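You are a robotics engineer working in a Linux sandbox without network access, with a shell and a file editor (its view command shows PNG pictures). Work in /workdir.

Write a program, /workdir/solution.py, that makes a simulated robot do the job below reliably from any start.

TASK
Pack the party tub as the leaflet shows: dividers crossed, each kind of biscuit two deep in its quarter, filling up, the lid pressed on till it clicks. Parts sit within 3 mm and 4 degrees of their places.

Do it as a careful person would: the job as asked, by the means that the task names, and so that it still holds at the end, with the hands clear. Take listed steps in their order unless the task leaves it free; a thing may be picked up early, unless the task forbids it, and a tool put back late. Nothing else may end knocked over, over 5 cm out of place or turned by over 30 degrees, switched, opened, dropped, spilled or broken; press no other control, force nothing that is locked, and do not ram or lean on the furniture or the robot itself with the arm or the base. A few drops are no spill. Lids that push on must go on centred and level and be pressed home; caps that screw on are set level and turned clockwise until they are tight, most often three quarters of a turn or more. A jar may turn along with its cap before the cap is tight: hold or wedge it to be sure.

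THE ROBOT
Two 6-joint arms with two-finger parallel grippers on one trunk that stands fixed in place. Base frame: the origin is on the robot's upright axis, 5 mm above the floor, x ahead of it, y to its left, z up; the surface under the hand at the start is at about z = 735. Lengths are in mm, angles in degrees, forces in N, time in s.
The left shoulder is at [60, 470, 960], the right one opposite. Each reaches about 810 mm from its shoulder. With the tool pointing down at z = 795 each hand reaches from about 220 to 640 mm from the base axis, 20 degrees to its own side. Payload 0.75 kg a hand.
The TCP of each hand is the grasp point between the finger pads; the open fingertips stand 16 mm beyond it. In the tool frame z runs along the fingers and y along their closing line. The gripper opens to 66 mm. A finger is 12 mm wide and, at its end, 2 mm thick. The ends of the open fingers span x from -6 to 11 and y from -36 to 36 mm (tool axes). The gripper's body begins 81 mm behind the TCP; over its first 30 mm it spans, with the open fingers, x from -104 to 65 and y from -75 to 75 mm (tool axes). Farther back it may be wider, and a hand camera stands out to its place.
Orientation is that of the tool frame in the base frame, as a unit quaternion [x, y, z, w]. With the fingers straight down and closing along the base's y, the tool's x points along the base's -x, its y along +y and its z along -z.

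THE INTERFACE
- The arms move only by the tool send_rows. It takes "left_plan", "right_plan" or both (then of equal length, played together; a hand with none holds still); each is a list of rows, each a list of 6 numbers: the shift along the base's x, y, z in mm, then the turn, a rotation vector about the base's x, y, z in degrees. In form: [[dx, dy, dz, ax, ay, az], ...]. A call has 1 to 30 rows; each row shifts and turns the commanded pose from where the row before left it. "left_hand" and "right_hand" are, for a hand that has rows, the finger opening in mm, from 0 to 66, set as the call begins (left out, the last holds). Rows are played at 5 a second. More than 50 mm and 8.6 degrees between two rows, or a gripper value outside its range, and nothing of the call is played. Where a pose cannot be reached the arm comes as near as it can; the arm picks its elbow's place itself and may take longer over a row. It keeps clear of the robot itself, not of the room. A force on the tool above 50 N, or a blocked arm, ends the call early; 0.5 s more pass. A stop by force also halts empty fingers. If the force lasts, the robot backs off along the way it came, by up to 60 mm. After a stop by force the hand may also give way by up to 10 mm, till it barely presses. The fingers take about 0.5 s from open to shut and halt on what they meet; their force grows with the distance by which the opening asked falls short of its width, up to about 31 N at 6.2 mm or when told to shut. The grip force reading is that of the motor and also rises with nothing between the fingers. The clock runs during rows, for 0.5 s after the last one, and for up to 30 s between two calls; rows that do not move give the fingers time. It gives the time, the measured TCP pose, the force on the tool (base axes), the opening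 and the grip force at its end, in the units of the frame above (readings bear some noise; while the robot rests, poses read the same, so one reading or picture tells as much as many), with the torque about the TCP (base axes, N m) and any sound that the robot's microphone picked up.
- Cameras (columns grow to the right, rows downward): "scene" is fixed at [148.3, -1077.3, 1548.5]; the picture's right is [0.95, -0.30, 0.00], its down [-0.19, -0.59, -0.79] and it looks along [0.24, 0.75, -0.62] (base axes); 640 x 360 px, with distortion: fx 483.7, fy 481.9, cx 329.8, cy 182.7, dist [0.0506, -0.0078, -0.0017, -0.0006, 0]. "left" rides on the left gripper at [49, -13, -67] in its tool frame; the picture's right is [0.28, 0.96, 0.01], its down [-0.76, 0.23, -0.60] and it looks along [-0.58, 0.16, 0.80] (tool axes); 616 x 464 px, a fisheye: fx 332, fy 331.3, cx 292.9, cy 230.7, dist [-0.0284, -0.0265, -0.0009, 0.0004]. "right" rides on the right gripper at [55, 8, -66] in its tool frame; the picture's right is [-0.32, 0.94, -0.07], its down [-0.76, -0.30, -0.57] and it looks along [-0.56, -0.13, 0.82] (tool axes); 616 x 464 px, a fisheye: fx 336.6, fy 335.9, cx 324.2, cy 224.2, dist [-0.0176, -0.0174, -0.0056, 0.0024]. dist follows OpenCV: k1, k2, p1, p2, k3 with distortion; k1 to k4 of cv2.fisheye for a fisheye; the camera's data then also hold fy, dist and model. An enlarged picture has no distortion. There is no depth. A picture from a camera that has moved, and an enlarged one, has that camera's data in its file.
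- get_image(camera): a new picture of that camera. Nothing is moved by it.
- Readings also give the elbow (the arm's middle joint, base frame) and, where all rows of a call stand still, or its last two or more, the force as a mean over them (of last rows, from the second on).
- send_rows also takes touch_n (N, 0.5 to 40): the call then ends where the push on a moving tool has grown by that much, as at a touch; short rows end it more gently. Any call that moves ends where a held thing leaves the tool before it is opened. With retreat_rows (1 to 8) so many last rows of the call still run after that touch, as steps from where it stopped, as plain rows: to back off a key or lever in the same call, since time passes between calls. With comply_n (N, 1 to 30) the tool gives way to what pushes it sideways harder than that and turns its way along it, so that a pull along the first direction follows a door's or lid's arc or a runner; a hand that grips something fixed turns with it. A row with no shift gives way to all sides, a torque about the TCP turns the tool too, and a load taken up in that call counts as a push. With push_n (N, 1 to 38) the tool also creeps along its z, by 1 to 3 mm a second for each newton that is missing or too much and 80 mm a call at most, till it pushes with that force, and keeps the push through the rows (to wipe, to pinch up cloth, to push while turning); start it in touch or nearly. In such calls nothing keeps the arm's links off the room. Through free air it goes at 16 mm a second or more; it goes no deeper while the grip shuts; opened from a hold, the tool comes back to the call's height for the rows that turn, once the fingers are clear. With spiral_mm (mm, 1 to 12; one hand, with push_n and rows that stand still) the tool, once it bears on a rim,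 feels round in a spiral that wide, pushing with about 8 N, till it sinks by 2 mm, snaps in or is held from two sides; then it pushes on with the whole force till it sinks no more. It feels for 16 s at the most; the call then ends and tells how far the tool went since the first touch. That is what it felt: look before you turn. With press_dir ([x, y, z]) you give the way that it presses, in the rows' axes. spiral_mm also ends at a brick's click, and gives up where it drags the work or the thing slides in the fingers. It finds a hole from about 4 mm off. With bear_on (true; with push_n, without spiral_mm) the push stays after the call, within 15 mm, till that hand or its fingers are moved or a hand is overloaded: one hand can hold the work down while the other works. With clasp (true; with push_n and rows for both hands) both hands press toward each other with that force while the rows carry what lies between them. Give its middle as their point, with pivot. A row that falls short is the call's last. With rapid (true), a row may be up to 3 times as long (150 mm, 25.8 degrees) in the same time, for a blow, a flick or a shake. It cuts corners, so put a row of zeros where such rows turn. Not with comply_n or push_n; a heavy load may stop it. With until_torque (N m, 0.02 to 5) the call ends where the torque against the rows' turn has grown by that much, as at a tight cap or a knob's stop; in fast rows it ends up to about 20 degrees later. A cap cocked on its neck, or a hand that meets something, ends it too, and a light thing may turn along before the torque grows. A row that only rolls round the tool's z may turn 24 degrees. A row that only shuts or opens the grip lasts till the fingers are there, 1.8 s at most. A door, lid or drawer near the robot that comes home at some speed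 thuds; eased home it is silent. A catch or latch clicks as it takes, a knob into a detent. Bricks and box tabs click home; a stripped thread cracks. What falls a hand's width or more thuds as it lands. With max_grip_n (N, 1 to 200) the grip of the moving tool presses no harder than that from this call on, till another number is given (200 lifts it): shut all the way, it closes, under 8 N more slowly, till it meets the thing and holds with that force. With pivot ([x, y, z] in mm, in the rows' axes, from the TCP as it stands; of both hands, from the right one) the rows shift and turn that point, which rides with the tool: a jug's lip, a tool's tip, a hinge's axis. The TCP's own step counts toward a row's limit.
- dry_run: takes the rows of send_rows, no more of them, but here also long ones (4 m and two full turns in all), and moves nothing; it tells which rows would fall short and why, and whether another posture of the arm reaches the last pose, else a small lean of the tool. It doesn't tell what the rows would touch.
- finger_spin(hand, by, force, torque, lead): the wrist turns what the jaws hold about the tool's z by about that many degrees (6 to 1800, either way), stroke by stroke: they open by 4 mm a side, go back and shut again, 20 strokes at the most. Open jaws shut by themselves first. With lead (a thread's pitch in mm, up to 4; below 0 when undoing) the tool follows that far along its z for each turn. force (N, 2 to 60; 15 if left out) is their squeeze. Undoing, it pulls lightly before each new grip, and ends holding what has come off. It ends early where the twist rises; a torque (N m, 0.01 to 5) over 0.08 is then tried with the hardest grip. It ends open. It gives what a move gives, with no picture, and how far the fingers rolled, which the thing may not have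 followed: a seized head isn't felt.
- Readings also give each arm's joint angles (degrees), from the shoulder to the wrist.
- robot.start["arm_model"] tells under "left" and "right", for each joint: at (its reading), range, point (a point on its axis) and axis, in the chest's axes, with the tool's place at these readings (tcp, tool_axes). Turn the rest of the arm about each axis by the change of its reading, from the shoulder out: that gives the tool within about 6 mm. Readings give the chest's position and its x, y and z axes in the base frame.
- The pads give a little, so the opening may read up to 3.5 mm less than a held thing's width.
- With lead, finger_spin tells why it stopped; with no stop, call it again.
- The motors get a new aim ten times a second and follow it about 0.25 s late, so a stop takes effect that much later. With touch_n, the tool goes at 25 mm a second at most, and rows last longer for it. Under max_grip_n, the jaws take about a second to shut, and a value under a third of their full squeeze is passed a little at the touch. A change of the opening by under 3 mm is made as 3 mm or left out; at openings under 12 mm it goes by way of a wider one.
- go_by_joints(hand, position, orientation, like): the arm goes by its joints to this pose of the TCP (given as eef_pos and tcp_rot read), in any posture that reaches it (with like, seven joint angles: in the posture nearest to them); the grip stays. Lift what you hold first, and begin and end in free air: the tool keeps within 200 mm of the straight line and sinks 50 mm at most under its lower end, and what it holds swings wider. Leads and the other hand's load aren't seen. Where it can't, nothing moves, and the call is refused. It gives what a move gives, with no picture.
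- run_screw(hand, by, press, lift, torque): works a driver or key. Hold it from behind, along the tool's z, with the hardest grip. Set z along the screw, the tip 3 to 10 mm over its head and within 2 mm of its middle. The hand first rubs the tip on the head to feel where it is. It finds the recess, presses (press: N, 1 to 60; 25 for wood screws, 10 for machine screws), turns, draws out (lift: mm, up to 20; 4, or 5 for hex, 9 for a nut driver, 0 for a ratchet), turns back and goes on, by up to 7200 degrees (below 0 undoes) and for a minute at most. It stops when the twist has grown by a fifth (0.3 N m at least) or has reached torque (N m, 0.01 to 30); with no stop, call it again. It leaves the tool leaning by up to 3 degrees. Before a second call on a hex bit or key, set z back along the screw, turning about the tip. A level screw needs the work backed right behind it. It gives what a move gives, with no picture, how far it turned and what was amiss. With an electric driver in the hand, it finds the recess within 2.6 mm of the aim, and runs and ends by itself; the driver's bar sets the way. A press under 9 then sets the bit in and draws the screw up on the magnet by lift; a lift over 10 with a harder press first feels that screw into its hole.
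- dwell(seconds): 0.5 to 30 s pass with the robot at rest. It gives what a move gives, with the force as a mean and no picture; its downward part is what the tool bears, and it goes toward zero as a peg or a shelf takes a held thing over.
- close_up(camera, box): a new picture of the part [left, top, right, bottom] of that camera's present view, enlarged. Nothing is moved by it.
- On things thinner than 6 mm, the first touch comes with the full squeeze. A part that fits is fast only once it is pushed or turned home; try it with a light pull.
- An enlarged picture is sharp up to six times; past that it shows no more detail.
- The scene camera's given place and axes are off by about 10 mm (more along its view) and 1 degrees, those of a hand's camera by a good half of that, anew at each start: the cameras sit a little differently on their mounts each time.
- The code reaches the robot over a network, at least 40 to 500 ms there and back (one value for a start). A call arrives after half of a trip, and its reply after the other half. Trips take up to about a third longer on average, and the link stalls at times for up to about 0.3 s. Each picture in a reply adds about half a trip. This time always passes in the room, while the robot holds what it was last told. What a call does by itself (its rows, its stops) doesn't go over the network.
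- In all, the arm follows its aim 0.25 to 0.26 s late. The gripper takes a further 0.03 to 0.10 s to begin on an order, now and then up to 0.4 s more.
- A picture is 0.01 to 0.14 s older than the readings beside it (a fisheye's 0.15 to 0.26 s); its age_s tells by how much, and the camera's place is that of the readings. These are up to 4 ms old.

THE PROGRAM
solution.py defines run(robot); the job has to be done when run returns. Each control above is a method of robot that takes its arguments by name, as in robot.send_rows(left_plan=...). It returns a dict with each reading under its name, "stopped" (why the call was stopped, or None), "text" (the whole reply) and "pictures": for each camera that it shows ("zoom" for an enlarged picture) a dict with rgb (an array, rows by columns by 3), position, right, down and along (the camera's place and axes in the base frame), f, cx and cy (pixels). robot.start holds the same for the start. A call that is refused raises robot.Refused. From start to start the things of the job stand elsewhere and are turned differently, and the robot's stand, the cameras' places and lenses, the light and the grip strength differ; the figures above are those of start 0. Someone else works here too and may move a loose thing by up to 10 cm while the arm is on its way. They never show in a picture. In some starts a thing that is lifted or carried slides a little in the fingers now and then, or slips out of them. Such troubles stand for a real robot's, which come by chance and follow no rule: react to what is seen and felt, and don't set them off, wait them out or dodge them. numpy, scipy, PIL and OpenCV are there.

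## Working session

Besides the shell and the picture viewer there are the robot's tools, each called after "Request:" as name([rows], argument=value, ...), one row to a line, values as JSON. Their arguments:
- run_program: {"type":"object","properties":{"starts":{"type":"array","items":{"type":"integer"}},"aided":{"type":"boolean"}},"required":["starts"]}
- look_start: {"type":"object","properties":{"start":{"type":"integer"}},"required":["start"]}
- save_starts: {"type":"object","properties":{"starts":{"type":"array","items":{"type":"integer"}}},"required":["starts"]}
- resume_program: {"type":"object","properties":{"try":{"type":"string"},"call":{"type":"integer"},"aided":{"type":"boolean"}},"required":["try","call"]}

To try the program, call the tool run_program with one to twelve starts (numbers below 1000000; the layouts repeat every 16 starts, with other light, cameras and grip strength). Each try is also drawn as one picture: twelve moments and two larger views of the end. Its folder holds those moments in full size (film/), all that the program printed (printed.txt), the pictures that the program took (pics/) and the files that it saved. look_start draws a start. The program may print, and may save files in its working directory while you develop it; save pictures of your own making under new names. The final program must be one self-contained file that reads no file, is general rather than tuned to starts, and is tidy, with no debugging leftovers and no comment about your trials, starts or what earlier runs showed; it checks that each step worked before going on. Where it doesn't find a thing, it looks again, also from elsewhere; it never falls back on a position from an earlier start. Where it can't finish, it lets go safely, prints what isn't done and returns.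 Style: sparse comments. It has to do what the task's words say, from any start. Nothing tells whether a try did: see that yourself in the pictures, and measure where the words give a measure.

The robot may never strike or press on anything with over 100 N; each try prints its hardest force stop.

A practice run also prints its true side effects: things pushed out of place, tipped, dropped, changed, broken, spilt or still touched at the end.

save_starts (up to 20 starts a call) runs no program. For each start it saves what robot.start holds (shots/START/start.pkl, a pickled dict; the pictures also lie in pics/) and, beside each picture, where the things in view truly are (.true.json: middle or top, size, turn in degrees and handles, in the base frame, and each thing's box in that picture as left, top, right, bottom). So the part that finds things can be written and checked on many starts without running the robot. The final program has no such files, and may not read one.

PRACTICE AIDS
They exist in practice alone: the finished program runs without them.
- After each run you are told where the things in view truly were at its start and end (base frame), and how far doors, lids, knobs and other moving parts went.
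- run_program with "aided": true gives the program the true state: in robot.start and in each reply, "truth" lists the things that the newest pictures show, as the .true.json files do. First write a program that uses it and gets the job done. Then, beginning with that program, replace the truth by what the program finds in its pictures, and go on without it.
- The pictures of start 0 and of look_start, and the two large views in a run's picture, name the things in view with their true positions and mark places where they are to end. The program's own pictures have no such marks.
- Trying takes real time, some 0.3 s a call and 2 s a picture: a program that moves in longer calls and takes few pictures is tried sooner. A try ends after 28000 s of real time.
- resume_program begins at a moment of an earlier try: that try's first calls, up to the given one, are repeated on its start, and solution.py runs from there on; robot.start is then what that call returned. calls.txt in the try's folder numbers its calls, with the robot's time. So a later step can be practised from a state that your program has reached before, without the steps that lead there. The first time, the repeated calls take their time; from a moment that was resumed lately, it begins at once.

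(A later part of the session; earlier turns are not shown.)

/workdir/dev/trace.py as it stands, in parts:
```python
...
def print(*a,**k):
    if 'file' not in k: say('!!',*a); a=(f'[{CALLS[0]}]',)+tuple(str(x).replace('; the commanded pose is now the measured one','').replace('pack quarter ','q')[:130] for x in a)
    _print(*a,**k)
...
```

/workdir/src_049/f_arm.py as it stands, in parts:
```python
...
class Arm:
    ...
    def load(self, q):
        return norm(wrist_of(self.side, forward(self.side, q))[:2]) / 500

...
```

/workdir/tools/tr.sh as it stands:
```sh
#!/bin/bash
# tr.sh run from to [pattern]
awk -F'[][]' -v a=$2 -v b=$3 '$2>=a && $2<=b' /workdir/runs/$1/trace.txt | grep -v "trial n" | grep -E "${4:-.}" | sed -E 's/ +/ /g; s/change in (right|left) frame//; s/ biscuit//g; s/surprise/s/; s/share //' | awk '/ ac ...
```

Request:
run_program(starts=[130,131,132,133,134,135])

```text
start 130: the program ran to its end; ended at 860 s after 539 calls; force stops 0; side effects: none; picture: runs/050_start130/film.png
truly, at the start (base frame, mm): party tub middle [314.0, -282.0, 756.0], turned -96.0 degrees; tub divider middle [251.0, -602.0, 758.0], turned 170.0 degrees; tub divider middle [228.0, -672.0, 758.0], turned 171.0 degrees; pandan biscuit middle [259.0, 87.0, 743.0], turned -112.0 degrees; pandan biscuit middle [286.0, 142.0, 743.0], turned -69.0 degrees; chocolate biscuit middle [300.0, 1.0, 743.0], turned -131.0 degrees; chocolate biscuit middle [261.0, -45.0, 743.0], turned -129.0 degrees; strawberry biscuit middle [242.0, 31.0, 743.0], turned 127.0 degrees; strawberry biscuit middle [313.0, 56.0, 743.0], turned -144.0 degrees; butter biscuit middle [353.0, 145.0, 743.0], turned 74.0 degrees; butter biscuit middle [199.0, -48.0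, 743.0], turned 100.0 degrees; tub lid middle [252.0, -474.0, 757.0], turned -107.0 degrees; lower bearing block middle [417.0, 98.0, 742.0], turned -45.0 degrees; biscuit tray middle [271.0, 53.0, 738.0], turned -112.0 degrees; middle bearing block middle [501.0, 119.0, 755.0], turned -96.0 degrees; lower bearing block middle [434.0, 239.0, 742.0], turned -59.0 degrees
truly, at the end (base frame, mm): party tub middle [314.0, -284.0, 756.0], turned -96.0 degrees; tub divider middle [314.0, -284.0, 754.0], turned -96.0 degrees; tub divider middle [314.0, -284.0, 754.0], turned 175.0 degrees; pandan biscuit middle [358.0, -249.0, 743.0], turned 156.0 degrees; pandan biscuit middle [355.0, -248.0, 755.0], turned -3.0 degrees; chocolate biscuit middle [349.0, -327.0, 755.0], turned -130.0 degrees; chocolate biscuit middle [350.0, -327.0, 743.0], turned 171.0 degrees; strawberry biscuit middle [271.0, -320.0, 743.0], turned -55.0 degrees; strawberry biscuit middle [271.0, -320.0, 755.0], turned -99.0 degrees; butter biscuit middle [278.0, -242.0, 755.0], turned -3.0 degrees; butter biscuit middle [280.0, -241.0, 743.0], turned -105.0 degrees; tub lid middle [314.0, -285.0, 790.0], turned -96.0 degrees; lid board middle [246.0, -547.0, 743.0], turned -99.0 degrees; lower bearing block middle [434.0, 239.0, 742.0], turned -59.0 degrees; middle bearing block middle [509.0, 216.0, 755.0], turned -79.0 degrees; party tub leaflet middle [671.0, -240.0, 865.0], turned -97.0 degrees

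start 131: the program ran to its end; ended at 1033 s after 606 calls; force stops 0; side effects: none; picture: runs/050_start131/film.png
truly, at the start (base frame, mm): party tub middle [486.0, -114.0, 769.0], turned -84.0 degrees; tub divider middle [628.0, -431.0, 771.0], turned -163.0 degrees; tub divider middle [663.0, -468.0, 771.0], turned -136.0 degrees; chocolate biscuit middle [433.0, 33.0, 757.0], turned 94.0 degrees; chocolate biscuit middle [332.0, 154.0, 757.0], turned -49.0 degrees; pandan biscuit middle [431.0, 150.0, 757.0], turned 166.0 degrees; pandan biscuit middle [410.0, 84.0, 757.0], turned -93.0 degrees; strawberry biscuit middle [399.0, 249.0, 757.0], turned -66.0 degrees; strawberry biscuit middle [347.0, 101.0, 757.0], turned -86.0 degrees; butter biscuit middle [334.0, 217.0, 757.0], turned 6.0 degrees; butter biscuit middle [341.0, 6.0, 757.0], turned -169.0 degrees; tub lid middle [576.0, -302.0, 770.0], turned -21.0 degrees; biscuit tray middle [382.0, 133.0, 752.0], turned -84.0 degrees; lower bearing block middle [508.0, 288.0, 757.0], turned -56.0 degrees; lower bearing block middle [461.0, 365.0, 757.0], turned -35.0 degrees; middle bearing block middle [620.0, 282.0, 769.0], turned -16.0 degrees
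truly, at the end (base frame, mm): party tub middle [487.0, -114.0, 769.0], turned -84.0 degrees; tub divider middle [487.0, -114.0, 767.0], turned -84.0 degrees; tub divider middle [487.0, -114.0, 767.0], turned -174.0 degrees; chocolate biscuit middle [520.0, -75.0, 767.0], turned -144.0 degrees; pandan biscuit middle [529.0, -145.0, 768.0], turned 72.0 degrees; pandan biscuit middle [528.0, -147.0, 757.0], turned 172.0 degrees; strawberry biscuit middle [456.0, -154.0, 768.0], turned -129.0 degrees; strawberry biscuit middle [455.0, -154.0, 757.0], turned 179.0 degrees; butter biscuit middle [448.0, -83.0, 768.0], turned -57.0 degrees; butter biscuit middle [449.0, -81.0, 757.0], turned 171.0 degrees; tub lid middle [487.0, -114.0, 799.0], turned 6.0 degrees; lower bearing block middle [461.0, 365.0, 757.0], turned -35.0 degrees; middle bearing block middle [528.0, 437.0, 769.0], turned -78.0 degrees; lower bearing block middle [508.0, 288.0, 757.0], turned -56.0 degrees; handwheel roller middle [397.0, 759.0, 785.0], turned -66.0 degrees; lid board middle [583.0, -384.0, 757.0], turned -46.0 degrees
[230] pack the biscuits: the pandan biscuit 3 has moved

start 132: the program ran to its end; ended at 877 s after 552 calls; force stops 0; side effects: none; picture: runs/050_start132/film.png
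truly, at the start (base frame, mm): party tub middle [422.0, -43.0, 761.0], turned -99.0 degrees; tub divider middle [411.0, -379.0, 763.0], turned -166.0 degrees; tub divider middle [423.0, -417.0, 763.0], turned -168.0 degrees; chocolate biscuit middle [423.0, 273.0, 749.0], turned -60.0 degrees; chocolate biscuit middle [352.0, 113.0, 749.0], turned -87.0 degrees; pandan biscuit middle [360.0, 262.0, 749.0], turned -174.0 degrees; pandan biscuit middle [435.0, 133.0, 749.0], turned -25.0 degrees; strawberry biscuit middle [354.0, 178.0, 749.0], turned 18.0 degrees; strawberry biscuit middle [459.0, 323.0, 749.0], turned 61.0 degrees; butter biscuit middle [426.0, 186.0, 749.0], turned 48.0 degrees; butter biscuit middle [365.0, 317.0, 749.0], turned -104.0 degrees; tub lid middle [388.0, -271.0, 762.0], turned 23.0 degrees; lower bearing block middle [475.0, 448.0, 748.0], turned -47.0 degrees; lower bearing block middle [543.0, 363.0, 748.0], turned -88.0 degrees; middle bearing block middle [569.0, 430.0, 760.0], turned -115.0 degrees; biscuit tray middle [403.0, 224.0, 744.0], turned -91.0 degrees
truly, at the end (base frame, mm): party tub middle [420.0, -43.0, 761.0], turned -100.0 degrees; tub divider middle [420.0, -43.0, 759.0], turned 80.0 degrees; tub divider middle [420.0, -42.0, 759.0], turned 170.0 degrees; chocolate biscuit middle [464.0, -10.0, 760.0], turned -80.0 degrees; pandan biscuit middle [452.0, -85.0, 759.0], turned 165.0 degrees; pandan biscuit middle [451.0, -86.0, 748.0], turned -44.0 degrees; strawberry biscuit middle [376.0, -73.0, 748.0], turned 42.0 degrees; strawberry biscuit middle [376.0, -75.0, 760.0], turned 11.0 degrees; butter biscuit middle [389.0, 0.0, 748.0], turned 77.0 degrees; butter biscuit middle [389.0, 0.0, 760.0], turned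 -73.0 degrees; tub lid middle [420.0, -43.0, 793.0], turned 80.0 degrees; lower bearing block middle [475.0, 448.0, 748.0], turned -47.0 degrees; lid board middle [395.0, -315.0, 748.0], turned -76.0 degrees; middle bearing block middle [569.0, 430.0, 760.0], turned -115.0 degrees; lower bearing block middle [543.0, 363.0, 748.0], turned -88.0 degrees; biscuit tray middle [403.0, 224.0, 744.0], turned -91.0 degrees
[117] pack the biscuits: the butter biscuit 1 has moved

start 133: the program ran to its end; ended at 921 s after 531 calls; force stops 0; side effects: none; picture: runs/050_start133/film.png
truly, at the start (base frame, mm): party tub middle [420.0, -34.0, 763.0], turned -67.0 degrees; tub divider middle [434.0, -371.0, 764.0], turned -173.0 degrees; tub divider middle [434.0, -406.0, 764.0], turned -167.0 degrees; pandan biscuit middle [316.0, 181.0, 750.0], turned -135.0 degrees; pandan biscuit middle [292.0, 311.0, 750.0], turned 0.0 degrees; chocolate biscuit middle [249.0, 150.0, 750.0], turned -97.0 degrees; chocolate biscuit middle [319.0, 115.0, 750.0], turned -175.0 degrees; strawberry biscuit middle [233.0, 303.0, 750.0], turned -80.0 degrees; strawberry biscuit middle [309.0, 250.0, 750.0], turned -175.0 degrees; butter biscuit middle [263.0, 99.0, 750.0], turned 115.0 degrees; butter biscuit middle [247.0, 220.0, 750.0], turned 111.0 degrees; tub lid middle [439.0, -258.0, 763.0], turned -80.0 degrees; middle bearing block middle [471.0, 316.0, 762.0], turned -137.0 degrees; lower bearing block middle [395.0, 375.0, 750.0], turned -31.0 degrees; lid board middle [427.0, -306.0, 750.0], turned -83.0 degrees; upper bearing block middle [514.0, 382.0, 761.0], turned -131.0 degrees
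truly, at the end (base frame, mm): party tub middle [420.0, -36.0, 763.0], turned -67.0 degrees; tub divider middle [420.0, -36.0, 761.0], turned -67.0 degrees; tub divider middle [420.0, -36.0, 761.0], turned 23.0 degrees; pandan biscuit middle [440.0, 11.0, 762.0], turned -149.0 degrees; pandan biscuit middle [439.0, 11.0, 750.0], turned -30.0 degrees; chocolate biscuit middle [467.0, -57.0, 762.0], turned 128.0 degrees; chocolate biscuit middle [469.0, -57.0, 750.0], turned 140.0 degrees; strawberry biscuit middle [402.0, -84.0, 762.0], turned -4.0 degrees; strawberry biscuit middle [401.0, -84.0, 750.0], turned 111.0 degrees; butter biscuit middle [372.0, -16.0, 750.0], turned 85.0 degrees; butter biscuit middle [372.0, -14.0, 762.0], turned 126.0 degrees; tub lid middle [420.0, -36.0, 794.0], turned -67.0 degrees; lower bearing block middle [404.0, 459.0, 750.0], turned -81.0 degrees; lower bearing block middle [395.0, 375.0, 750.0], turned -31.0 degrees; middle bearing block middle [477.0, 454.0, 762.0], turned -78.0 degrees; upper bearing block middle [514.0, 382.0, 761.0], turned -131.0 degrees

start 134: the program ran to its end; ended at 803 s after 550 calls; force stops 0; side effects: none; picture: runs/050_start134/film.png
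truly, at the start (base frame, mm): party tub middle [327.0, -246.0, 772.0], turned -103.0 degrees; tub divider middle [329.0, -576.0, 773.0], turned 175.0 degrees; tub divider middle [314.0, -642.0, 773.0], turned 176.0 degrees; chocolate biscuit middle [385.0, -40.0, 759.0], turned 8.0 degrees; chocolate biscuit middle [453.0, 95.0, 759.0], turned 71.0 degrees; pandan biscuit middle [350.0, 49.0, 759.0], turned 5.0 degrees; pandan biscuit middle [337.0, -5.0, 759.0], turned 95.0 degrees; strawberry biscuit middle [439.0, 16.0, 759.0], turned -44.0 degrees; strawberry biscuit middle [360.0, -95.0, 759.0], turned -62.0 degrees; butter biscuit middle [309.0, -81.0, 759.0], turned 61.0 degrees; butter biscuit middle [385.0, 108.0, 759.0], turned 94.0 degrees; tub lid middle [354.0, -449.0, 772.0], turned -92.0 degrees; lid board middle [335.0, -509.0, 759.0], turned -95.0 degrees; biscuit tray middle [378.0, 11.0, 754.0], turned -108.0 degrees; party tub leaflet middle [671.0, -335.0, 882.0], turned -98.0 degrees; lower bearing block middle [553.0, 123.0, 758.0], turned -103.0 degrees
truly, at the end (base frame, mm): party tub middle [321.0, -234.0, 772.0], turned -103.0 degrees; tub divider middle [321.0, -234.0, 769.0], turned -103.0 degrees; tub divider middle [321.0, -234.0, 769.0], turned 167.0 degrees; chocolate biscuit middle [366.0, -205.0, 759.0], turned 38.0 degrees; chocolate biscuit middle [366.0, -205.0, 770.0], turned 67.0 degrees; pandan biscuit middle [349.0, -281.0, 769.0], turned 170.0 degrees; strawberry biscuit middle [275.0, -262.0, 770.0], turned 3.0 degrees; strawberry biscuit middle [274.0, -262.0, 759.0], turned -33.0 degrees; butter biscuit middle [291.0, -188.0, 759.0], turned 107.0 degrees; butter biscuit middle [293.0, -189.0, 770.0], turned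 91.0 degrees; tub lid middle [321.0, -234.0, 803.0], turned -13.0 degrees; lid board middle [335.0, -510.0, 759.0], turned -95.0 degrees; party tub leaflet middle [671.0, -335.0, 882.0], turned -98.0 degrees; lower bearing block middle [535.0, 175.0, 758.0], turned -96.0 degrees; middle bearing block middle [600.0, 221.0, 768.0], turned -124.0 degrees

start 135: the program ran to its end; ended at 978 s after 529 calls; force stops 0; side effects: none; picture: runs/050_start135/film.png
truly, at the start (base frame, mm): party tub middle [374.0, -251.0, 769.0], turned -99.0 degrees; tub divider middle [292.0, -584.0, 770.0], turned 180.0 degrees; tub divider middle [302.0, -614.0, 770.0], turned 172.0 degrees; pandan biscuit middle [314.0, 183.0, 756.0], turned -94.0 degrees; pandan biscuit middle [366.0, 27.0, 756.0], turned 0.0 degrees; chocolate biscuit middle [302.0, -22.0, 756.0], turned 72.0 degrees; chocolate biscuit middle [304.0, 127.0, 756.0], turned 37.0 degrees; strawberry biscuit middle [302.0, 37.0, 756.0], turned 152.0 degrees; strawberry biscuit middle [379.0, -41.0, 756.0], turned -111.0 degrees; butter biscuit middle [363.0, 202.0, 756.0], turned 7.0 degrees; butter biscuit middle [388.0, 87.0, 756.0], turned 157.0 degrees; tub lid middle [292.0, -463.0, 769.0], turned -161.0 degrees; biscuit tray middle [335.0, 72.0, 752.0], turned -90.0 degrees; lower bearing block middle [484.0, 176.0, 756.0], turned -102.0 degrees; lower bearing block middle [410.0, 283.0, 756.0], turned -80.0 degrees; middle bearing block middle [543.0, 129.0, 768.0], turned -116.0 degrees
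truly, at the end (base frame, mm): party tub middle [374.0, -253.0, 769.0], turned -99.0 degrees; tub divider middle [374.0, -253.0, 767.0], turned -99.0 degrees; tub divider middle [375.0, -253.0, 767.0], turned 171.0 degrees; pandan biscuit middle [416.0, -222.0, 768.0], turned -178.0 degrees; pandan biscuit middle [416.0, -223.0, 756.0], turned -81.0 degrees; chocolate biscuit middle [405.0, -295.0, 768.0], turned -96.0 degrees; strawberry biscuit middle [332.0, -284.0, 768.0], turned 77.0 degrees; butter biscuit middle [343.0, -210.0, 768.0], turned 56.0 degrees; butter biscuit middle [344.0, -211.0, 756.0], turned 113.0 degrees; tub lid middle [374.0, -253.0, 799.0], turned 171.0 degrees; lid board middle [291.0, -519.0, 756.0], turned -90.0 degrees; handwheel roller middle [451.0, 652.0, 785.0], turned -93.0 degrees; lower bearing block middle [410.0, 283.0, 756.0], turned -80.0 degrees; roller rest middle [498.0, 665.0, 767.0], turned -93.0 degrees; plain roller middle [545.0, 656.0, 785.0], turned -93.0 degrees; middle bearing block middle [538.0, 289.0, 768.0], turned -59.0 degrees
[245] pack the biscuits: the pandan biscuit 4 has moved
```

```bash
cd /workdir && ls runs | tail -7 && ls runs/050_start130 runs/050_start130/film && cat runs/050_start13*/printed.txt
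cat > tools/endscore.py <<'P'
# endscore.py < lines "start tubx tuby tubz yaw | name x y z [yaw]; ..."
import sys,numpy as np
S=[153,167,160,149,155,150,154,150,169,159,166,156,168,148,155,168]
for l in sys.stdin:
    if not l.strip(): continue
    h,r=l.split('|'); st,x,y,z,yaw=map(float,h.split()); k=S[int(st)%16]/160; a=np.radians((yaw+45)%90-45); R=np.array([[np.cos(a),-np.sin(a)],[np.sin(a),np.cos(a)]]); o=[]; w=0
    for t in r.split(';'):
        n,*v=t.split(); v=np.array(v,float); p=(v[:2]-[x,y])@R
        if n in 'DL': e=np.hypot(*p); o.append(f'{n} {e:.1f}/{(v[3]-yaw+45)%90-45:.0f}deg'+(f'/z{v[2]-z-32.1*k:+.1f}' if n=='L' else ''))
        else: e=np.hypot(*(p-np.sign(p)*39.4*k)); o.append(f"{n}{'FB'[int(p[0]>0)]}{'RL'[int(p[1]>0)]}{int(v[2]-z>-7)} {e:.1f}")
        w=max(w,e)
    print(int(st),f'worst {w:.1f}:',', '.join(o))
P
python3 tools/endscore.py <<'E'
130 314 -284 756 -96 | D 314 -284 754 -96; D 314 -284 754 175; p 358 -249 743; p 355 -248 755; c 349 -327 755; c 350 -327 743; s 271 -320 743; s 271 -320 755; b 278 -242 755; b 280 -241 743; L 314 -285 790 -96
131 487 -114 769 -84 | D 487 -114 767 -84; D 487 -114 767 -174; c 520 -75 767; p 529 -145 768; p 528 -147 757; s 456 -154 768; s 455 -154 757; b 448 -83 768; b 449 -81 757; L 487 -114 799 6
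132 420 -43 761 -100 | D 420 -43 759 80; D 420 -42 759 170; c 464 -10 760; p 452 -85 759; p 451 -86 748; s 376 -73 748; s 376 -75 760; b 389 0 748; b 389 0 760; L 420 -43 793 80
133 420 -36 763 -67 | D 420 -36 761 -67; D 420 -36 761 23; p 440 11 762; p 439 11 750; c 467 -57 762; c 469 -57 750; s 402 -84 762; s 401 -84 750; b 372 -16 750; b 372 -14 762; L 420 -36 794 -67
134 321 -234 772 -103 | D 321 -234 769 -103; D 321 -234 769 167; c 366 -205 759; c 366 -205 770; p 349 -281 769; s 275 -262 770; s 274 -262 759; b 291 -188 759; b 293 -189 770; L 321 -234 803 -13
135 374 -253 769 -99 | D 374 -253 767 -99; D 375 -253 767 171; p 416 -222 768; p 416 -223 756; c 405 -295 768; s 332 -284 768; b 343 -210 768; b 344 -211 756; L 374 -253 799 171
E
```

```text
049_start129
050_start130
050_start131
050_start132
050_start133
050_start134
050_start135
runs/050_start130:
calls.txt
film
film.png
log.pkl
pics
printed.txt
snaps.pkl
solution.py
trace.txt
views.pkl

runs/050_start130/film:
00_0s.png
01_39s.png
02_69s.png
03_106s.png
04_152s.png
05_212s.png
06_265s.png
07_370s.png
08_510s.png
09_664s.png
10_737s.png
11_860s.png
[230] pack the biscuits: the pandan biscuit 3 has moved
[117] pack the biscuits: the butter biscuit 1 has moved
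[245] pack the biscuits: the pandan biscuit 4 has moved
130 worst 2.5: D 0.0/0deg, D 0.0/1deg, pBL0 0.7, pBL1 2.5, cBR1 0.3, cBR0 1.0, sFR0 1.0, sFR1 1.0, bFL1 1.6, bFL0 1.1, L 1.0/0deg/z+1.9
131 worst 2.4: D 0.0/0deg, D 0.0/0deg, cBL1 1.4, pBR1 2.4, pBR0 0.8, sFR1 1.7, sFR0 0.7, bFL1 2.1, bFL0 2.4, L 0.0/0deg/z+0.1
132 worst 2.4: D 0.0/0deg, D 1.0/0deg, cBL1 2.1, pBR1 2.4, pBR0 1.2, sFR0 1.0, sFR1 1.1, bFL0 1.2, bFL1 1.2, L 0.0/0deg/z+0.9
133 worst 2.5: D 0.0/0deg, D 0.0/0deg, pBL1 1.5, pBL0 1.5, cBR1 2.0, cBR0 1.5, sFR1 1.6, sFR0 0.7, bFL0 0.6, bFL1 2.5, L 0.0/0deg/z+0.9
134 worst 1.7: D 0.0/0deg, D 0.0/0deg, cBL0 0.8, cBL1 0.8, pBR1 1.6, sFR1 0.7, sFR0 1.6, bFL0 1.7, bFL1 0.6, L 0.0/0deg/z+0.1
135 worst 1.0: D 0.0/0deg, D 1.0/0deg, pBL1 0.4, pBL0 0.8, cBR1 0.4, sFR1 0.4, bFL1 0.8, bFL0 0.8, L 0.0/0deg/z-0.1
```

View /workdir/runs/050_start134/film.png

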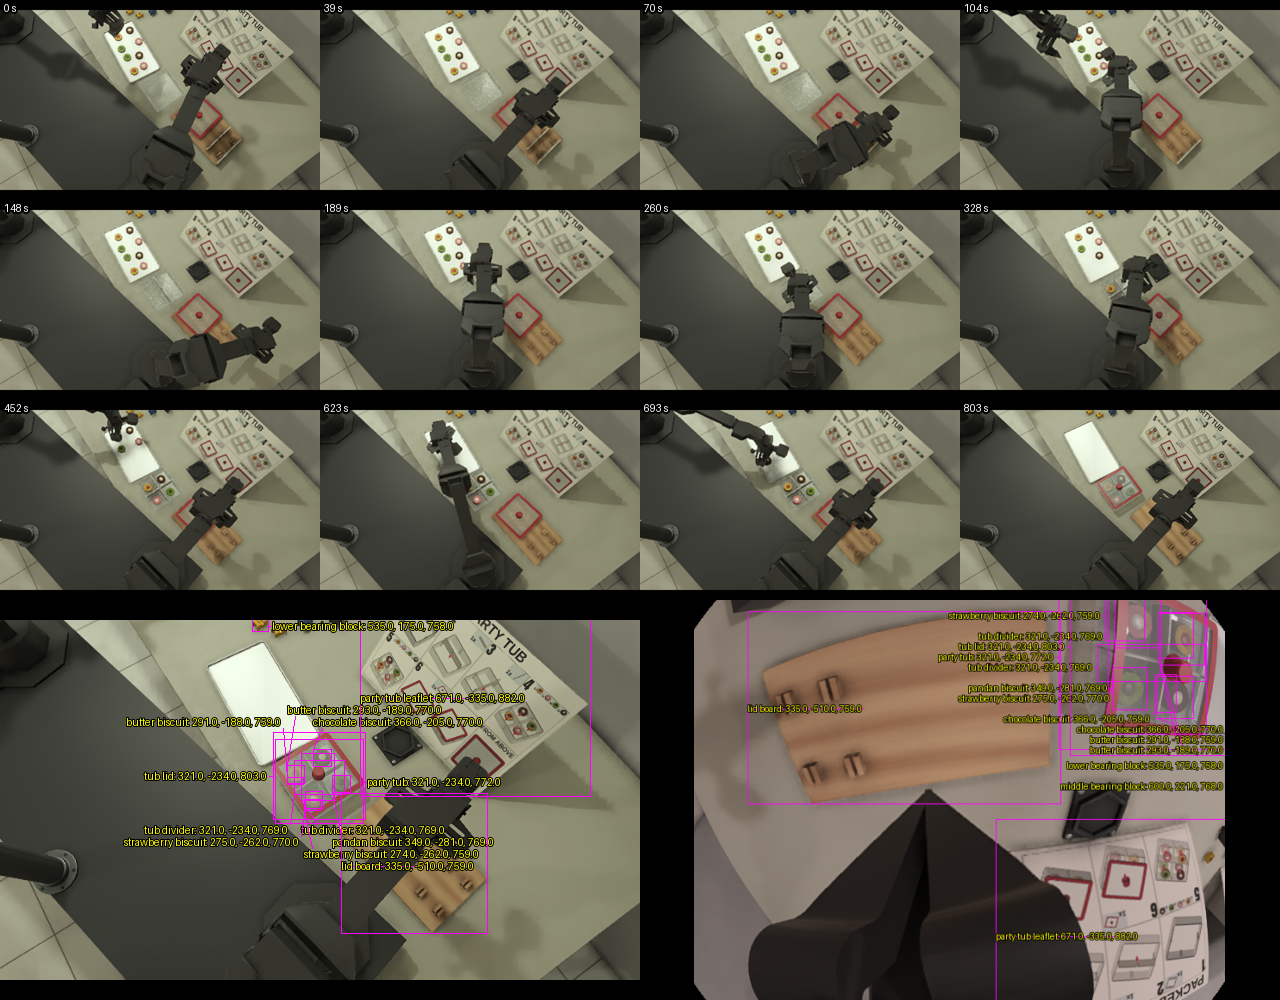

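```bash
cd /workdir && for s in 130 131 132 133 134 135; do echo "== $s"; grep -n "SOUND\|LID est\|!!\|STOPPED" runs/050_start$s/trace.txt | cut -c1-170; grep "accept" runs/050_start$s/trace.txt | tail -1 | grep -o "k [0-9.]*"; done; grep -n "accept tub" runs/050_start134/trace.txt | awk '{gsub(/[\[\]]/," "); if (($9*$9+$10*$10)>9) print}' | cut -c1-140 | head -20
```

```text
== 130
587:[214] STOPPED stopped in row 4 (right hand): the held thing left the tool; the commanded pose is now the measured one
816:[332] STOPPED stopped in row 3 (right hand): the held thing left the tool; the commanded pose is now the measured one
1078:[482] STOPPED stopped in row 4 (right hand): the held thing left the tool; the commanded pose is now the measured one
1180:[525]    LID est True [-0.2 -0.2  1.3  0.0  0.2 -0.4] | true
1183:[538] SOUND heard snap
k 0.994
== 131
592:[230] !! pack the biscuits: the pandan biscuit 3 has moved
1210:[596]    LID est True [ 0.1 -0.3  1.7 -0.3 -0.1 -0.2] | true
1213:[603] SOUND heard snap
k 0.924
== 132
458:[117] !! pack the biscuits: the butter biscuit 1 has moved
1299:[542]    LID est True [-0.2 -0.1  2.0  0.1 -0.1  0.2] | true
1302:[549] SOUND heard snap
k 0.966
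== 133
1146:[520]    LID est True [ 0.0 -0.2  1.8 -0.1 -0.4 -0.2] | true
1149:[528] SOUND heard snap
k 0.935
== 134
1253:[540]    LID est True [-0.4 -0.2  1.8  0.0 -0.4  0.2] | true
1256:[547] SOUND heard snap
k 0.961
== 135
690:[245] !! pack the biscuits: the pandan biscuit 4 has moved
1175:[517]    LID est True [ 0.1 -0.5  1.9  0.2  0.1 -0.0] | true
1178:[526] SOUND heard snap
k 0.935
187: 18        accept tub: change in right frame  -2.0  3.2  0.2  0.0  0.3  3.0  k 0.966
724: 249        accept tub: change in right frame  -0.2  3.9 -0.2  0.1  0.0  0.1  k 0.962
728: 251        accept tub: change in right frame  -0.2  6.1 -0.1  0.1 -0.0  0.1  k 0.962
734: 254        accept tub: change in right frame   0.3  5.1  0.8 -0.1 -0.2 -0.1  k 0.962
760: 265        accept tub: change in right frame  -1.4  2.8 -0.1  0.0 -0.0 -0.2  k 0.962
767: 268        accept tub: change in right frame  -2.7  5.6  0.1 -0.0 -0.3 -0.4  k 0.962
825: 291        accept tub: change in right frame  -5.7  1.9  0.5  0.2 -0.1 -0.2  k 0.961
```

```bash
cd /workdir && python3 - <<'P'
import pickle,glob,numpy as np
# lid height over tub in the aided runs, with the true size
for d in sorted(glob.glob('runs/04[0-9]*')):
    try: L=pickle.load(open(d+'/log.pkl','rb'))
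    except Exception: continue
    i=[n for n,(_,_,r) in enumerate(L) if 'snap' in str(r.get('heard'))]
    T=[r['truth'] for _,_,r in L if r.get('truth')]
    if not T: continue
    tub=[t for t in T[0] if t['name']=='party tub']
    if tub: print(d[5:],int(d.split('start')[1])%16,tub[0]['size'],i,len(L))
P
```

```text
040_start33 1 [167.0, 167.0, 49.0] [] 216
040_start69 5 [150.0, 150.0, 44.0] [] 113
040_start72 8 [169.0, 169.0, 50.0] [] 113
040_start79 15 [168.0, 168.0, 49.0] [] 114
040_start98 2 [160.0, 160.0, 47.0] [] 115
041_start85 5 [150.0, 150.0, 44.0] [487] 491
041_start88 8 [169.0, 169.0, 50.0] [489] 493
041_start89 9 [159.0, 159.0, 47.0] [473] 477
041_start90 10 [166.0, 166.0, 49.0] [574] 578
041_start91 11 [156.0, 156.0, 46.0] [479] 483
041_start92 12 [168.0, 168.0, 49.0] [516] 520
041_start93 13 [148.0, 148.0, 43.0] [591] 595
041_start94 14 [155.0, 155.0, 45.0] [537] 541
042_start71 7 [150.0, 150.0, 44.0] [235] 239
043_start100 4 [155.0, 155.0, 46.0] [] 66
043_start101 5 [150.0, 150.0, 44.0] [] 68
043_start102 6 [154.0, 154.0, 45.0] [] 69
043_start103 7 [150.0, 150.0, 44.0] [] 72
043_start104 8 [169.0, 169.0, 50.0] [] 66
043_start105 9 [159.0, 159.0, 47.0] [] 72
043_start106 10 [166.0, 166.0, 49.0] [] 69
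043_start107 11 [156.0, 156.0, 46.0] [] 65
044_start100 4 [155.0, 155.0, 46.0] [] 118
045_start108 12 [168.0, 168.0, 49.0] [] 173
045_start109 13 [148.0, 148.0, 43.0] [] 220
045_start110 14 [155.0, 155.0, 45.0] [] 420
045_start111 15 [168.0, 168.0, 49.0] [] 184
045_start112 0 [153.0, 153.0, 45.0] [] 198
045_start113 1 [167.0, 167.0, 49.0] [] 252
046_start108 12 [168.0, 168.0, 49.0] [] 179
046_start110 14 [155.0, 155.0, 45.0] [] 182
046_start112 0 [153.0, 153.0, 45.0] [] 180
046_start113 1 [167.0, 167.0, 49.0] [] 178
046_start114 2 [160.0, 160.0, 47.0] [] 145
046_start115 3 [149.0, 149.0, 44.0] [] 166
047_start108 12 [168.0, 168.0, 49.0] [] 30
048_start108 12 [168.0, 168.0, 49.0] [] 74
049_start120 8 [169.0, 169.0, 50.0] [551] 555
049_start121 9 [159.0, 159.0, 47.0] [478] 482
049_start122 10 [166.0, 166.0, 49.0] [523] 527
049_start123 11 [156.0, 156.0, 46.0] [638] 642
049_start124 12 [168.0, 168.0, 49.0] [518] 522
049_start125 13 [148.0, 148.0, 43.0] [628] 632
049_start126 14 [155.0, 155.0, 45.0] [519] 523
049_start127 15 [168.0, 168.0, 49.0] [498] 502
049_start128 0 [153.0, 153.0, 45.0] [546] 550
049_start129 1 [167.0, 167.0, 49.0] [471] 475
```

```bash
cd /workdir && tools/tr.sh 050_start130 210 216 | cut -c1-170; python3 - <<'P'
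import pickle,glob,numpy as np
for s in (130,132,133,134):
    L=pickle.load(open(f'runs/050_start{s}/log.pkl','rb'))
    i=[n for n,(_,_,r) in enumerate(L) if 'snap' in str(r.get('heard'))][0]
    print(s,[(n,r['right_eef_pos'][2],r.get('right_mean force',r['right_force'])[2]) for n,(_,_,r) in enumerate(L) if i-10<=n<=i+2 and 'right_eef_pos' in r])
for d in sorted(glob.glob('runs/0[34][0-9]*')):
    try: L=pickle.load(open(d+'/log.pkl','rb'))
    except Exception: continue
    i=[n for n,(_,_,r) in enumerate(L) if 'snap' in str(r.get('heard'))]
    if not i: continue
    T=[r['truth'] for _,_,r in L[i[-1]:] if r.get('truth')]
    if not T: continue
    T={t['name']:t for t in T[-1]}
    if 'party tub' in T and 'tub lid' in T:
        k=T['party tub']['size'][0]/160
        print(d[5:],int(d.split('start')[1])%16,'%.1f'%(T['tub lid']['centre'][2]-T['party tub']['centre'][2]-32.1*k),T['tub lid']['tilt'],len(L)-i[-1],end=' | ')
P
```

```text
[210] grip 52.0 -> 51.7 0.1
[211] grip 49.7 200 -> 48.5 0.1
[212] grip 46.5 200 -> 45.6 0.1
[213] grip 43.6 200 -> 42.6 0.1
[214] STOPPED stopped in row 4 (right hand): the held thing left the tool; the commanded pose is now the measured one
[214] grip 40.6 200 -> 40.7 3.3
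130 [(528, 823.1, 6.75), (529, 823.1, 3.84), (530, 822.4, 12.11), (531, 822.4, 16.8), (532, 822.2, 22.19), (533, 822.1, 24.57), (534, 822.1, 27.9), (535, 822.0, 30.45), (536, 821.9, 30.5), (537, 822.6, 0.52), (538, 903.2, -9.65), (539, 983.8, -9.13)]
132 [(539, 813.3, 3.2), (540, 852.6, -8.04), (541, 897.5, -5.64), (543, 850.1, 4.85), (544, 838.6, 4.89), (545, 828.4, 5.03), (546, 827.6, 7.03), (547, 827.2, 15.51), (548, 827.2, 20.42), (549, 826.2, 20.61), (550, 826.5, 0.03), (551, 908.0, -8.15)]
133 [(518, 852.1, -8.04), (519, 894.5, -7.67), (521, 849.6, 4.44), (522, 834.9, 4.42), (523, 827.4, 4.95), (524, 826.2, 3.61), (525, 826.0, 14.15), (526, 826.0, 22.78), (527, 826.0, 21.27), (528, 824.6, 23.08), (529, 825.6, -1.11), (530, 911.2, -7.96)]
134 [(537, 818.7, 3.35), (538, 855.3, -8.34), (539, 893.0, -0.78), (541, 860.5, -2.66), (542, 843.3, 4.43), (543, 844.2, -7.31), (544, 844.7, 1.41), (545, 834.6, 8.01), (546, 834.5, 7.01), (547, 833.4, 13.47), (548, 833.2, 0.8), (549, 913.3, -8.15)]
034_start34 2 0.9 0 4 | 034_start37 5 0.9 0 4 | 034_start52 4 0.9 0 4 | 034_start56 8 0.1 0 4 | 035_start56 8 0.1 0 4 | 035_start62 14 0.9 0 4 | 035_start63 15 0.3 0 4 | 035_start64 0 0.3 0 4 | 035_start65 1 0.5 0 4 | 035_start67 3 0.1 0 4 | 035_start68 4 0.9 0 4 | 035_start69 5 0.9 0 4 | 035_start70 6 0.1 0 4 | 035_start71 7 -0.1 0 4 | 035_start72 8 0.1 0 4 | 036_start37 5 0.9 0 4 | 037_start73 9 1.1 0 4 | 037_start74 10 0.7 0 4 | 037_start75 11 0.7 0 4 | 037_start76 12 1.3 0 4 | 037_start77 13 0.3 0 4 | 037_start78 14 0.9 0 4 | 037_start79 15 0.3 0 4 | 037_start80 0 0.3 0 4 | 037_start81 1 0.5 0 4 | 037_start82 2 0.9 0 4 | 041_start85 5 0.9 0 4 | 041_start88 8 0.1 0 4 | 041_start89 9 1.1 0 4 | 041_start90 10 0.7 0 4 | 041_start91 11 0.7 0 4 | 041_start92 12 1.3 0 4 | 041_start93 13 0.3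 0 4 | 041_start94 14 0.9 0 4 | 042_start71 7 -0.1 0 4 | 049_start120 8 0.1 0 4 | 049_start121 9 1.1 0 4 | 049_start122 10 0.7 0 4 | 049_start123 11 0.7 0 4 | 049_start124 12 1.3 0 4 | 049_start125 13 0.3 0 4 | 049_start126 14 0.9 0 4 | 049_start127 15 0.3 0 4 | 049_start128 0 0.3 0 4 | 049_start129 1 0.5 0 4 | 
```

```bash
cd /workdir && python3 - <<'P'
import pickle,glob,numpy as np
L=pickle.load(open(f'runs/050_start130/log.pkl','rb'))
for n in range(526,len(L)):
    f,k,r=L[n]
    p=np.array(k.get('right_plan',[[0]*6]))
    print(n,f,len(p),p.sum(0).round(1),r.get('time_s'),r.get('right_eef_pos'),r.get('right_force'),r.get('right_mean force'),r.get('heard'),r['right_joint angles'])
print(L[538][1]); print(L[538][2]['text'][:600])
for d in ('034_start34','037_start82'):
    L=pickle.load(open(f'runs/{d}/log.pkl','rb'))
    for n,(_,_,r) in list(enumerate(L))[-16:]:
        T={t['name']:t for t in r.get('truth') or []}
        print(d,n,r.get('right_eef_pos'),r.get('right_mean force'),r.get('heard'),*[(T[a]['centre'],T[a]['foot_top_z']) for a in ('party tub','tub lid') if a in T])
P
```

```text
526 send_rows 5 [-12.9 -14.2 -35.6   6.3  -9.5  -1.2] 828.3 [316.0, -280.2, 848.4] [10.9, 8.5, -4.2] [10.73, 8.74, -4.12] None [35.1, 6.7, 0.0, 125.9, 3.3, 46.5, 3.8]
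527 send_rows 3 [ -4.   -1.4 -26.4  -1.3   1.5   0. ] 829.5 [315.7, -280.9, 832.1] [-1.0, -1.0, 4.8] [0.96, 0.71, 5.28] None [35.1, 9.0, 0.0, 127.0, 3.3, 43.1, 3.8]
528 send_rows 7 [  0.   -0.1 -10.   -0.1  -0.   -0.1] 831.5 [316.8, -280.3, 823.1] [2.0, 1.6, 6.5] [2.4, 1.38, 6.75] None [35.1, 10.5, 0.0, 127.2, 3.3, 41.3, 3.9]
529 send_rows 10 [ 1.4 -0.2  1.1  0.   0.  -0.1] 834.1 [316.7, -280.3, 823.1] [-0.5, 0.2, 3.2] [-0.23, -0.24, 3.84] None [35.1, 10.5, 0.0, 127.2, 3.3, 41.3, 3.9]
530 send_rows 10 [-2.5 -1.7 -4.6 -0.5  0.7  0. ] 836.7 [316.4, -280.5, 822.4] [-8.6, -5.0, 11.3] [-6.65, -4.53, 12.11] None [35.1, 10.6, 0.0, 127.2, 3.3, 41.3, 3.9]
531 send_rows 10 [-2.2 -1.5 -3.8 -0.4  0.6 -0. ] 839.3 [316.4, -280.6, 822.4] [0.6, 0.5, 16.3] [-0.87, 0.74, 16.8] None [35.1, 10.6, 0.0, 127.2, 3.4, 41.3, 3.7]
532 send_rows 10 [-1.5 -1.1 -2.1 -0.2  0.4  0.2] 841.9 [316.5, -280.6, 822.2] [-5.4, -2.0, 22.8] [-4.88, -2.46, 22.19] None [35.0, 10.6, 0.0, 127.2, 3.4, 41.3, 3.5]
533 send_rows 10 [-1.3 -1.1 -2.2 -0.2  0.4  0.1] 844.5 [316.7, -280.8, 822.1] [-4.3, -3.4, 24.3] [-5.42, -2.66, 24.57] None [35.0, 10.6, 0.0, 127.2, 3.3, 41.2, 3.7]
534 send_rows 10 [-1.  -1.  -1.8 -0.3  0.2 -0.1] 847.1 [316.7, -280.8, 822.1] [1.2, 2.2, 28.7] [2.19, 2.38, 27.9] None [35.0, 10.6, 0.0, 127.2, 3.2, 41.2, 3.7]
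535 send_rows 10 [-1.2 -0.8 -1.6 -0.2  0.3  0.1] 849.6 [316.8, -280.9, 822.0] [-2.1, -2.4, 29.7] [-1.84, -1.98, 30.45] None [35.1, 10.6, 0.0, 127.2, 3.0, 41.2, 3.9]
536 send_rows 10 [-0.8 -0.7 -1.3 -0.2  0.1  0. ] 852.2 [316.7, -280.9, 821.9] [-4.9, -4.4, 30.5] [-5.13, -4.02, 30.5] None [35.2, 10.6, 0.0, 127.2, 2.9, 41.2, 4.1]
537 send_rows 10 [13.5  9.6 22.6  2.5 -3.7 -0.1] 854.9 [316.6, -280.8, 822.6] [-5.0, -2.3, -0.3] [-3.99, -2.66, 0.52] None [35.1, 10.5, 0.0, 127.2, 3.0, 41.3, 3.9]
538 send_rows 12 [ 0.3  2.9 89.2  1.3 -0.7  0.8] 857.9 [316.0, -279.2, 903.2] [-1.7, 0.1, -10.0] [-1.04, -0.15, -9.65] snap [35.1, 0.2, 0.0, 121.4, 3.0, 57.5, 3.7]
539 send_rows 10 [   6.9 -187.9   76.4    0.3    0.   -35.5] 860.5 [324.3, -462.5, 983.8] [0.6, 1.5, -9.3] [0.73, 0.4, -9.13] None [-0.8, -16.7, 0.0, 122.4, 3.3, 73.1, 4.2]
{'right_plan': [[3.1299, 2.543, 12.6771, 0.7695, -0.8712, 0.1428], [-0.1704, 0.0558, 5.1017, 0.0407, 0.0099, 0.0403], [-0.2909, 0.0627, 8.9264, 0.0627, 0.0124, 0.0785], [-0.301, 0.0556, 8.9268, 0.0624, 0.0128, 0.0787], [-0.3113, 0.0484, 8.9263, 0.062, 0.0133, 0.079], [-0.3216, 0.0411, 8.925, 0.0616, 0.0138, 0.0793], [-0.332, 0.0337, 8.9229, 0.0611, 0.0143, 0.0797], [-0.3424, 0.0264, 8.92, 0.0607, 0.0149, 0.0803], [-0.3526, 0.0192, 8.9165, 0.0602, 0.0155, 0.0809], [-0.3627, 0.0121, 8.9122, 0.0597, 0.0161, 0.0816], [0.0, 0.0, 0.0, 0.0, 0.0, 0.0], [0.0, 0.0, 0.0, 0.0, 0.0, 0.0]]}
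time_s: 857.9
left_eef_pos: [310.0, 471.7, 979.3]
left_tcp_rot: [-0.012, 1.0, -0.011, -0.016]
left_force: [0.2, 0.2, 0.6]
left_mean force: [0.38, -0.6, 0.65]
left_moment: [0.09, 0.04, 0.0]
left_opening: 50.8
left_grip_force: 0.1
left_joint angles: [-1.5, -17.0, 0.0, 123.6, 1.4, 75.4, -0.6]
left_elbow: [29.0, 468.9, 1263.9]
right_eef_pos: [316.0, -279.2, 903.2]
right_tcp_rot: [-0.256, 0.966, 0.023, 0.0]
right_force: [-1.7, 0.1, -10.0]
right_mean force: [-1.04, -0.15, -9.65]
right_moment: [0.19, -0.34, 0.0]
right_opening: 0.0
right_grip_force: 17.3
right_joint angles: [35.1, 0.2, 0.0, 121.4, 3.0
034_start34 346 [313.2, -280.7, 807.0] [2.38, 0.34, 7.32] None ([314.0, -284.0, 756.0], [733.0, 780.0]) ([314.0, -284.0, 790.0], [774.0, 807.0])
034_start34 347 [312.7, -280.8, 806.0] [0.98, 0.53, 6.29] None ([314.0, -284.0, 756.0], [733.0, 780.0]) ([314.0, -284.0, 790.0], [774.0, 806.0])
034_start34 348 [314.5, -278.9, 844.0] [-1.14, -1.15, -9.86] None ([314.0, -284.0, 756.0], [733.0, 780.0]) ([314.0, -284.0, 790.0], [774.0, 806.0])
034_start34 349 [334.0, -264.5, 880.5] [-11.83, -7.29, -0.76] None ([314.0, -284.0, 756.0], [733.0, 780.0]) ([314.0, -284.0, 790.0], [774.0, 806.0])
034_start34 350 None None None ([314.0, -284.0, 756.0], [733.0, 780.0]) ([314.0, -284.0, 790.0], [774.0, 806.0])
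034_start34 351 [315.4, -280.0, 847.1] [11.65, 7.54, -4.07] None ([314.0, -284.0, 756.0], [733.0, 780.0]) ([314.0, -284.0, 790.0], [774.0, 806.0])
034_start34 352 [313.8, -280.2, 832.2] [2.7, 0.73, 5.7] None ([314.0, -284.0, 756.0], [733.0, 780.0]) ([314.0, -284.0, 790.0], [774.0, 806.0])
034_start34 353 [315.2, -280.9, 822.6] [1.76, 2.7, 7.19] None ([314.0, -284.0, 756.0], [733.0, 780.0]) ([314.0, -284.0, 790.0], [774.0, 806.0])
034_start34 354 [315.2, -281.0, 822.6] [-2.33, -0.76, 5.53] None ([314.0, -284.0, 756.0], [733.0, 780.0]) ([314.0, -284.0, 790.0], [774.0, 806.0])
034_start34 355 [315.1, -281.0, 822.4] [-1.85, -0.44, 11.36] None ([314.0, -284.0, 756.0], [733.0, 780.0]) ([314.0, -284.0, 790.0], [774.0, 806.0])
034_start34 356 [315.1, -281.0, 822.2] [-1.17, -0.61, 16.63] None ([314.0, -284.0, 756.0], [733.0, 780.0]) ([314.0, -284.0, 790.0], [774.0, 806.0])
034_start34 357 [315.2, -281.1, 822.0] [0.13, -0.99, 23.58] None ([314.0, -284.0, 756.0], [733.0, 780.0]) ([314.0, -284.0, 790.0], [774.0, 806.0])
034_start34 358 [315.3, -281.3, 821.2] [3.93, 2.02, 28.59] snap ([314.0, -284.0, 756.0], [733.0, 780.0]) ([314.0, -284.0, 789.0], [773.0, 805.0])
034_start34 359 [315.3, -281.4, 821.5] [2.22, 2.59, 3.56] None ([314.0, -284.0, 756.0], [733.0, 780.0]) ([314.0, -284.0, 789.0], [773.0, 805.0])
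034_start34 360 [313.8, -280.9, 901.4] [-0.4, 0.42, -9.76] None ([314.0, -284.0, 756.0], [733.0, 780.0]) ([314.0, -284.0, 789.0], [773.0, 805.0])
034_start34 361 [323.8, -461.9, 980.5] [0.78, 0.57, -9.22] None ([314.0, -284.0, 756.0], [733.0, 780.0]) ([314.0, -284.0, 789.0], [773.0, 805.0])
037_start82 457 [314.8, -278.9, 806.3] [3.64, 3.04, 5.48] None ([314.0, -282.0, 756.0], [733.0, 780.0]) ([314.0, -283.0, 790.0], [774.0, 806.0])
037_start82 458 [315.5, -278.0, 843.8] [-0.35, 0.34, -9.74] None ([314.0, -282.0, 756.0], [733.0, 780.0]) ([314.0, -283.0, 790.0], [774.0, 806.0])
037_start82 459 [333.0, -264.0, 892.0] [-10.54, -8.37, -1.31] None ([314.0, -282.0, 756.0], [733.0, 780.0]) ([314.0, -283.0, 790.0], [774.0, 806.0])
037_start82 460 None None None ([314.0, -282.0, 756.0], [733.0, 780.0]) ([314.0, -283.0, 790.0], [774.0, 806.0])
037_start82 461 [315.2, -279.2, 848.6] [10.75, 8.7, -3.83] None ([314.0, -282.0, 756.0], [733.0, 780.0]) ([314.0, -283.0, 790.0], [774.0, 806.0])
037_start82 462 [314.5, -280.3, 832.0] [1.11, -0.27, 5.0] None ([314.0, -282.0, 756.0], [733.0, 780.0]) ([314.0, -283.0, 790.0], [774.0, 806.0])
037_start82 463 [314.4, -281.0, 822.4] [2.02, 1.35, 7.84] None ([314.0, -282.0, 756.0], [733.0, 780.0]) ([314.0, -283.0, 790.0], [774.0, 806.0])
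037_start82 464 [314.4, -281.0, 822.4] [-1.94, 0.14, 6.21] None ([314.0, -282.0, 756.0], [733.0, 780.0]) ([314.0, -283.0, 790.0], [774.0, 806.0])
037_start82 465 [314.6, -281.1, 822.2] [-2.75, -2.89, 12.04] None ([314.0, -282.0, 756.0], [733.0, 780.0]) ([314.0, -283.0, 790.0], [774.0, 806.0])
037_start82 466 [314.6, -281.1, 822.0] [-5.2, -2.83, 19.41] None ([314.0, -283.0, 756.0], [733.0, 780.0]) ([314.0, -283.0, 790.0], [774.0, 806.0])
037_start82 467 [314.6, -281.2, 821.9] [-5.68, -2.6, 22.18] None ([314.0, -283.0, 756.0], [733.0, 780.0]) ([314.0, -283.0, 790.0], [774.0, 806.0])
037_start82 468 [314.5, -281.2, 821.9] [-5.68, -2.65, 24.88] None ([314.0, -283.0, 756.0], [733.0, 780.0]) ([314.0, -283.0, 790.0], [774.0, 806.0])
037_start82 469 [314.5, -281.0, 821.2] [2.11, 1.89, 28.5] snap ([314.0, -283.0, 756.0], [733.0, 780.0]) ([314.0, -283.0, 789.0], [773.0, 805.0])
037_start82 470 [314.5, -281.0, 821.5] [-4.5, -2.9, 3.89] None ([314.0, -283.0, 756.0], [733.0, 780.0]) ([314.0, -283.0, 789.0], [773.0, 805.0])
037_start82 471 [313.6, -279.8, 901.3] [-0.71, 0.39, -10.01] None ([314.0, -283.0, 756.0], [733.0, 780.0]) ([314.0, -283.0, 789.0], [773.0, 805.0])
037_start82 472 [324.2, -463.4, 980.6] [0.71, 0.58, -9.34] None ([314.0, -283.0, 756.0], [733.0, 780.0]) ([314.0, -283.0, 789.0], [773.0, 805.0])
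```

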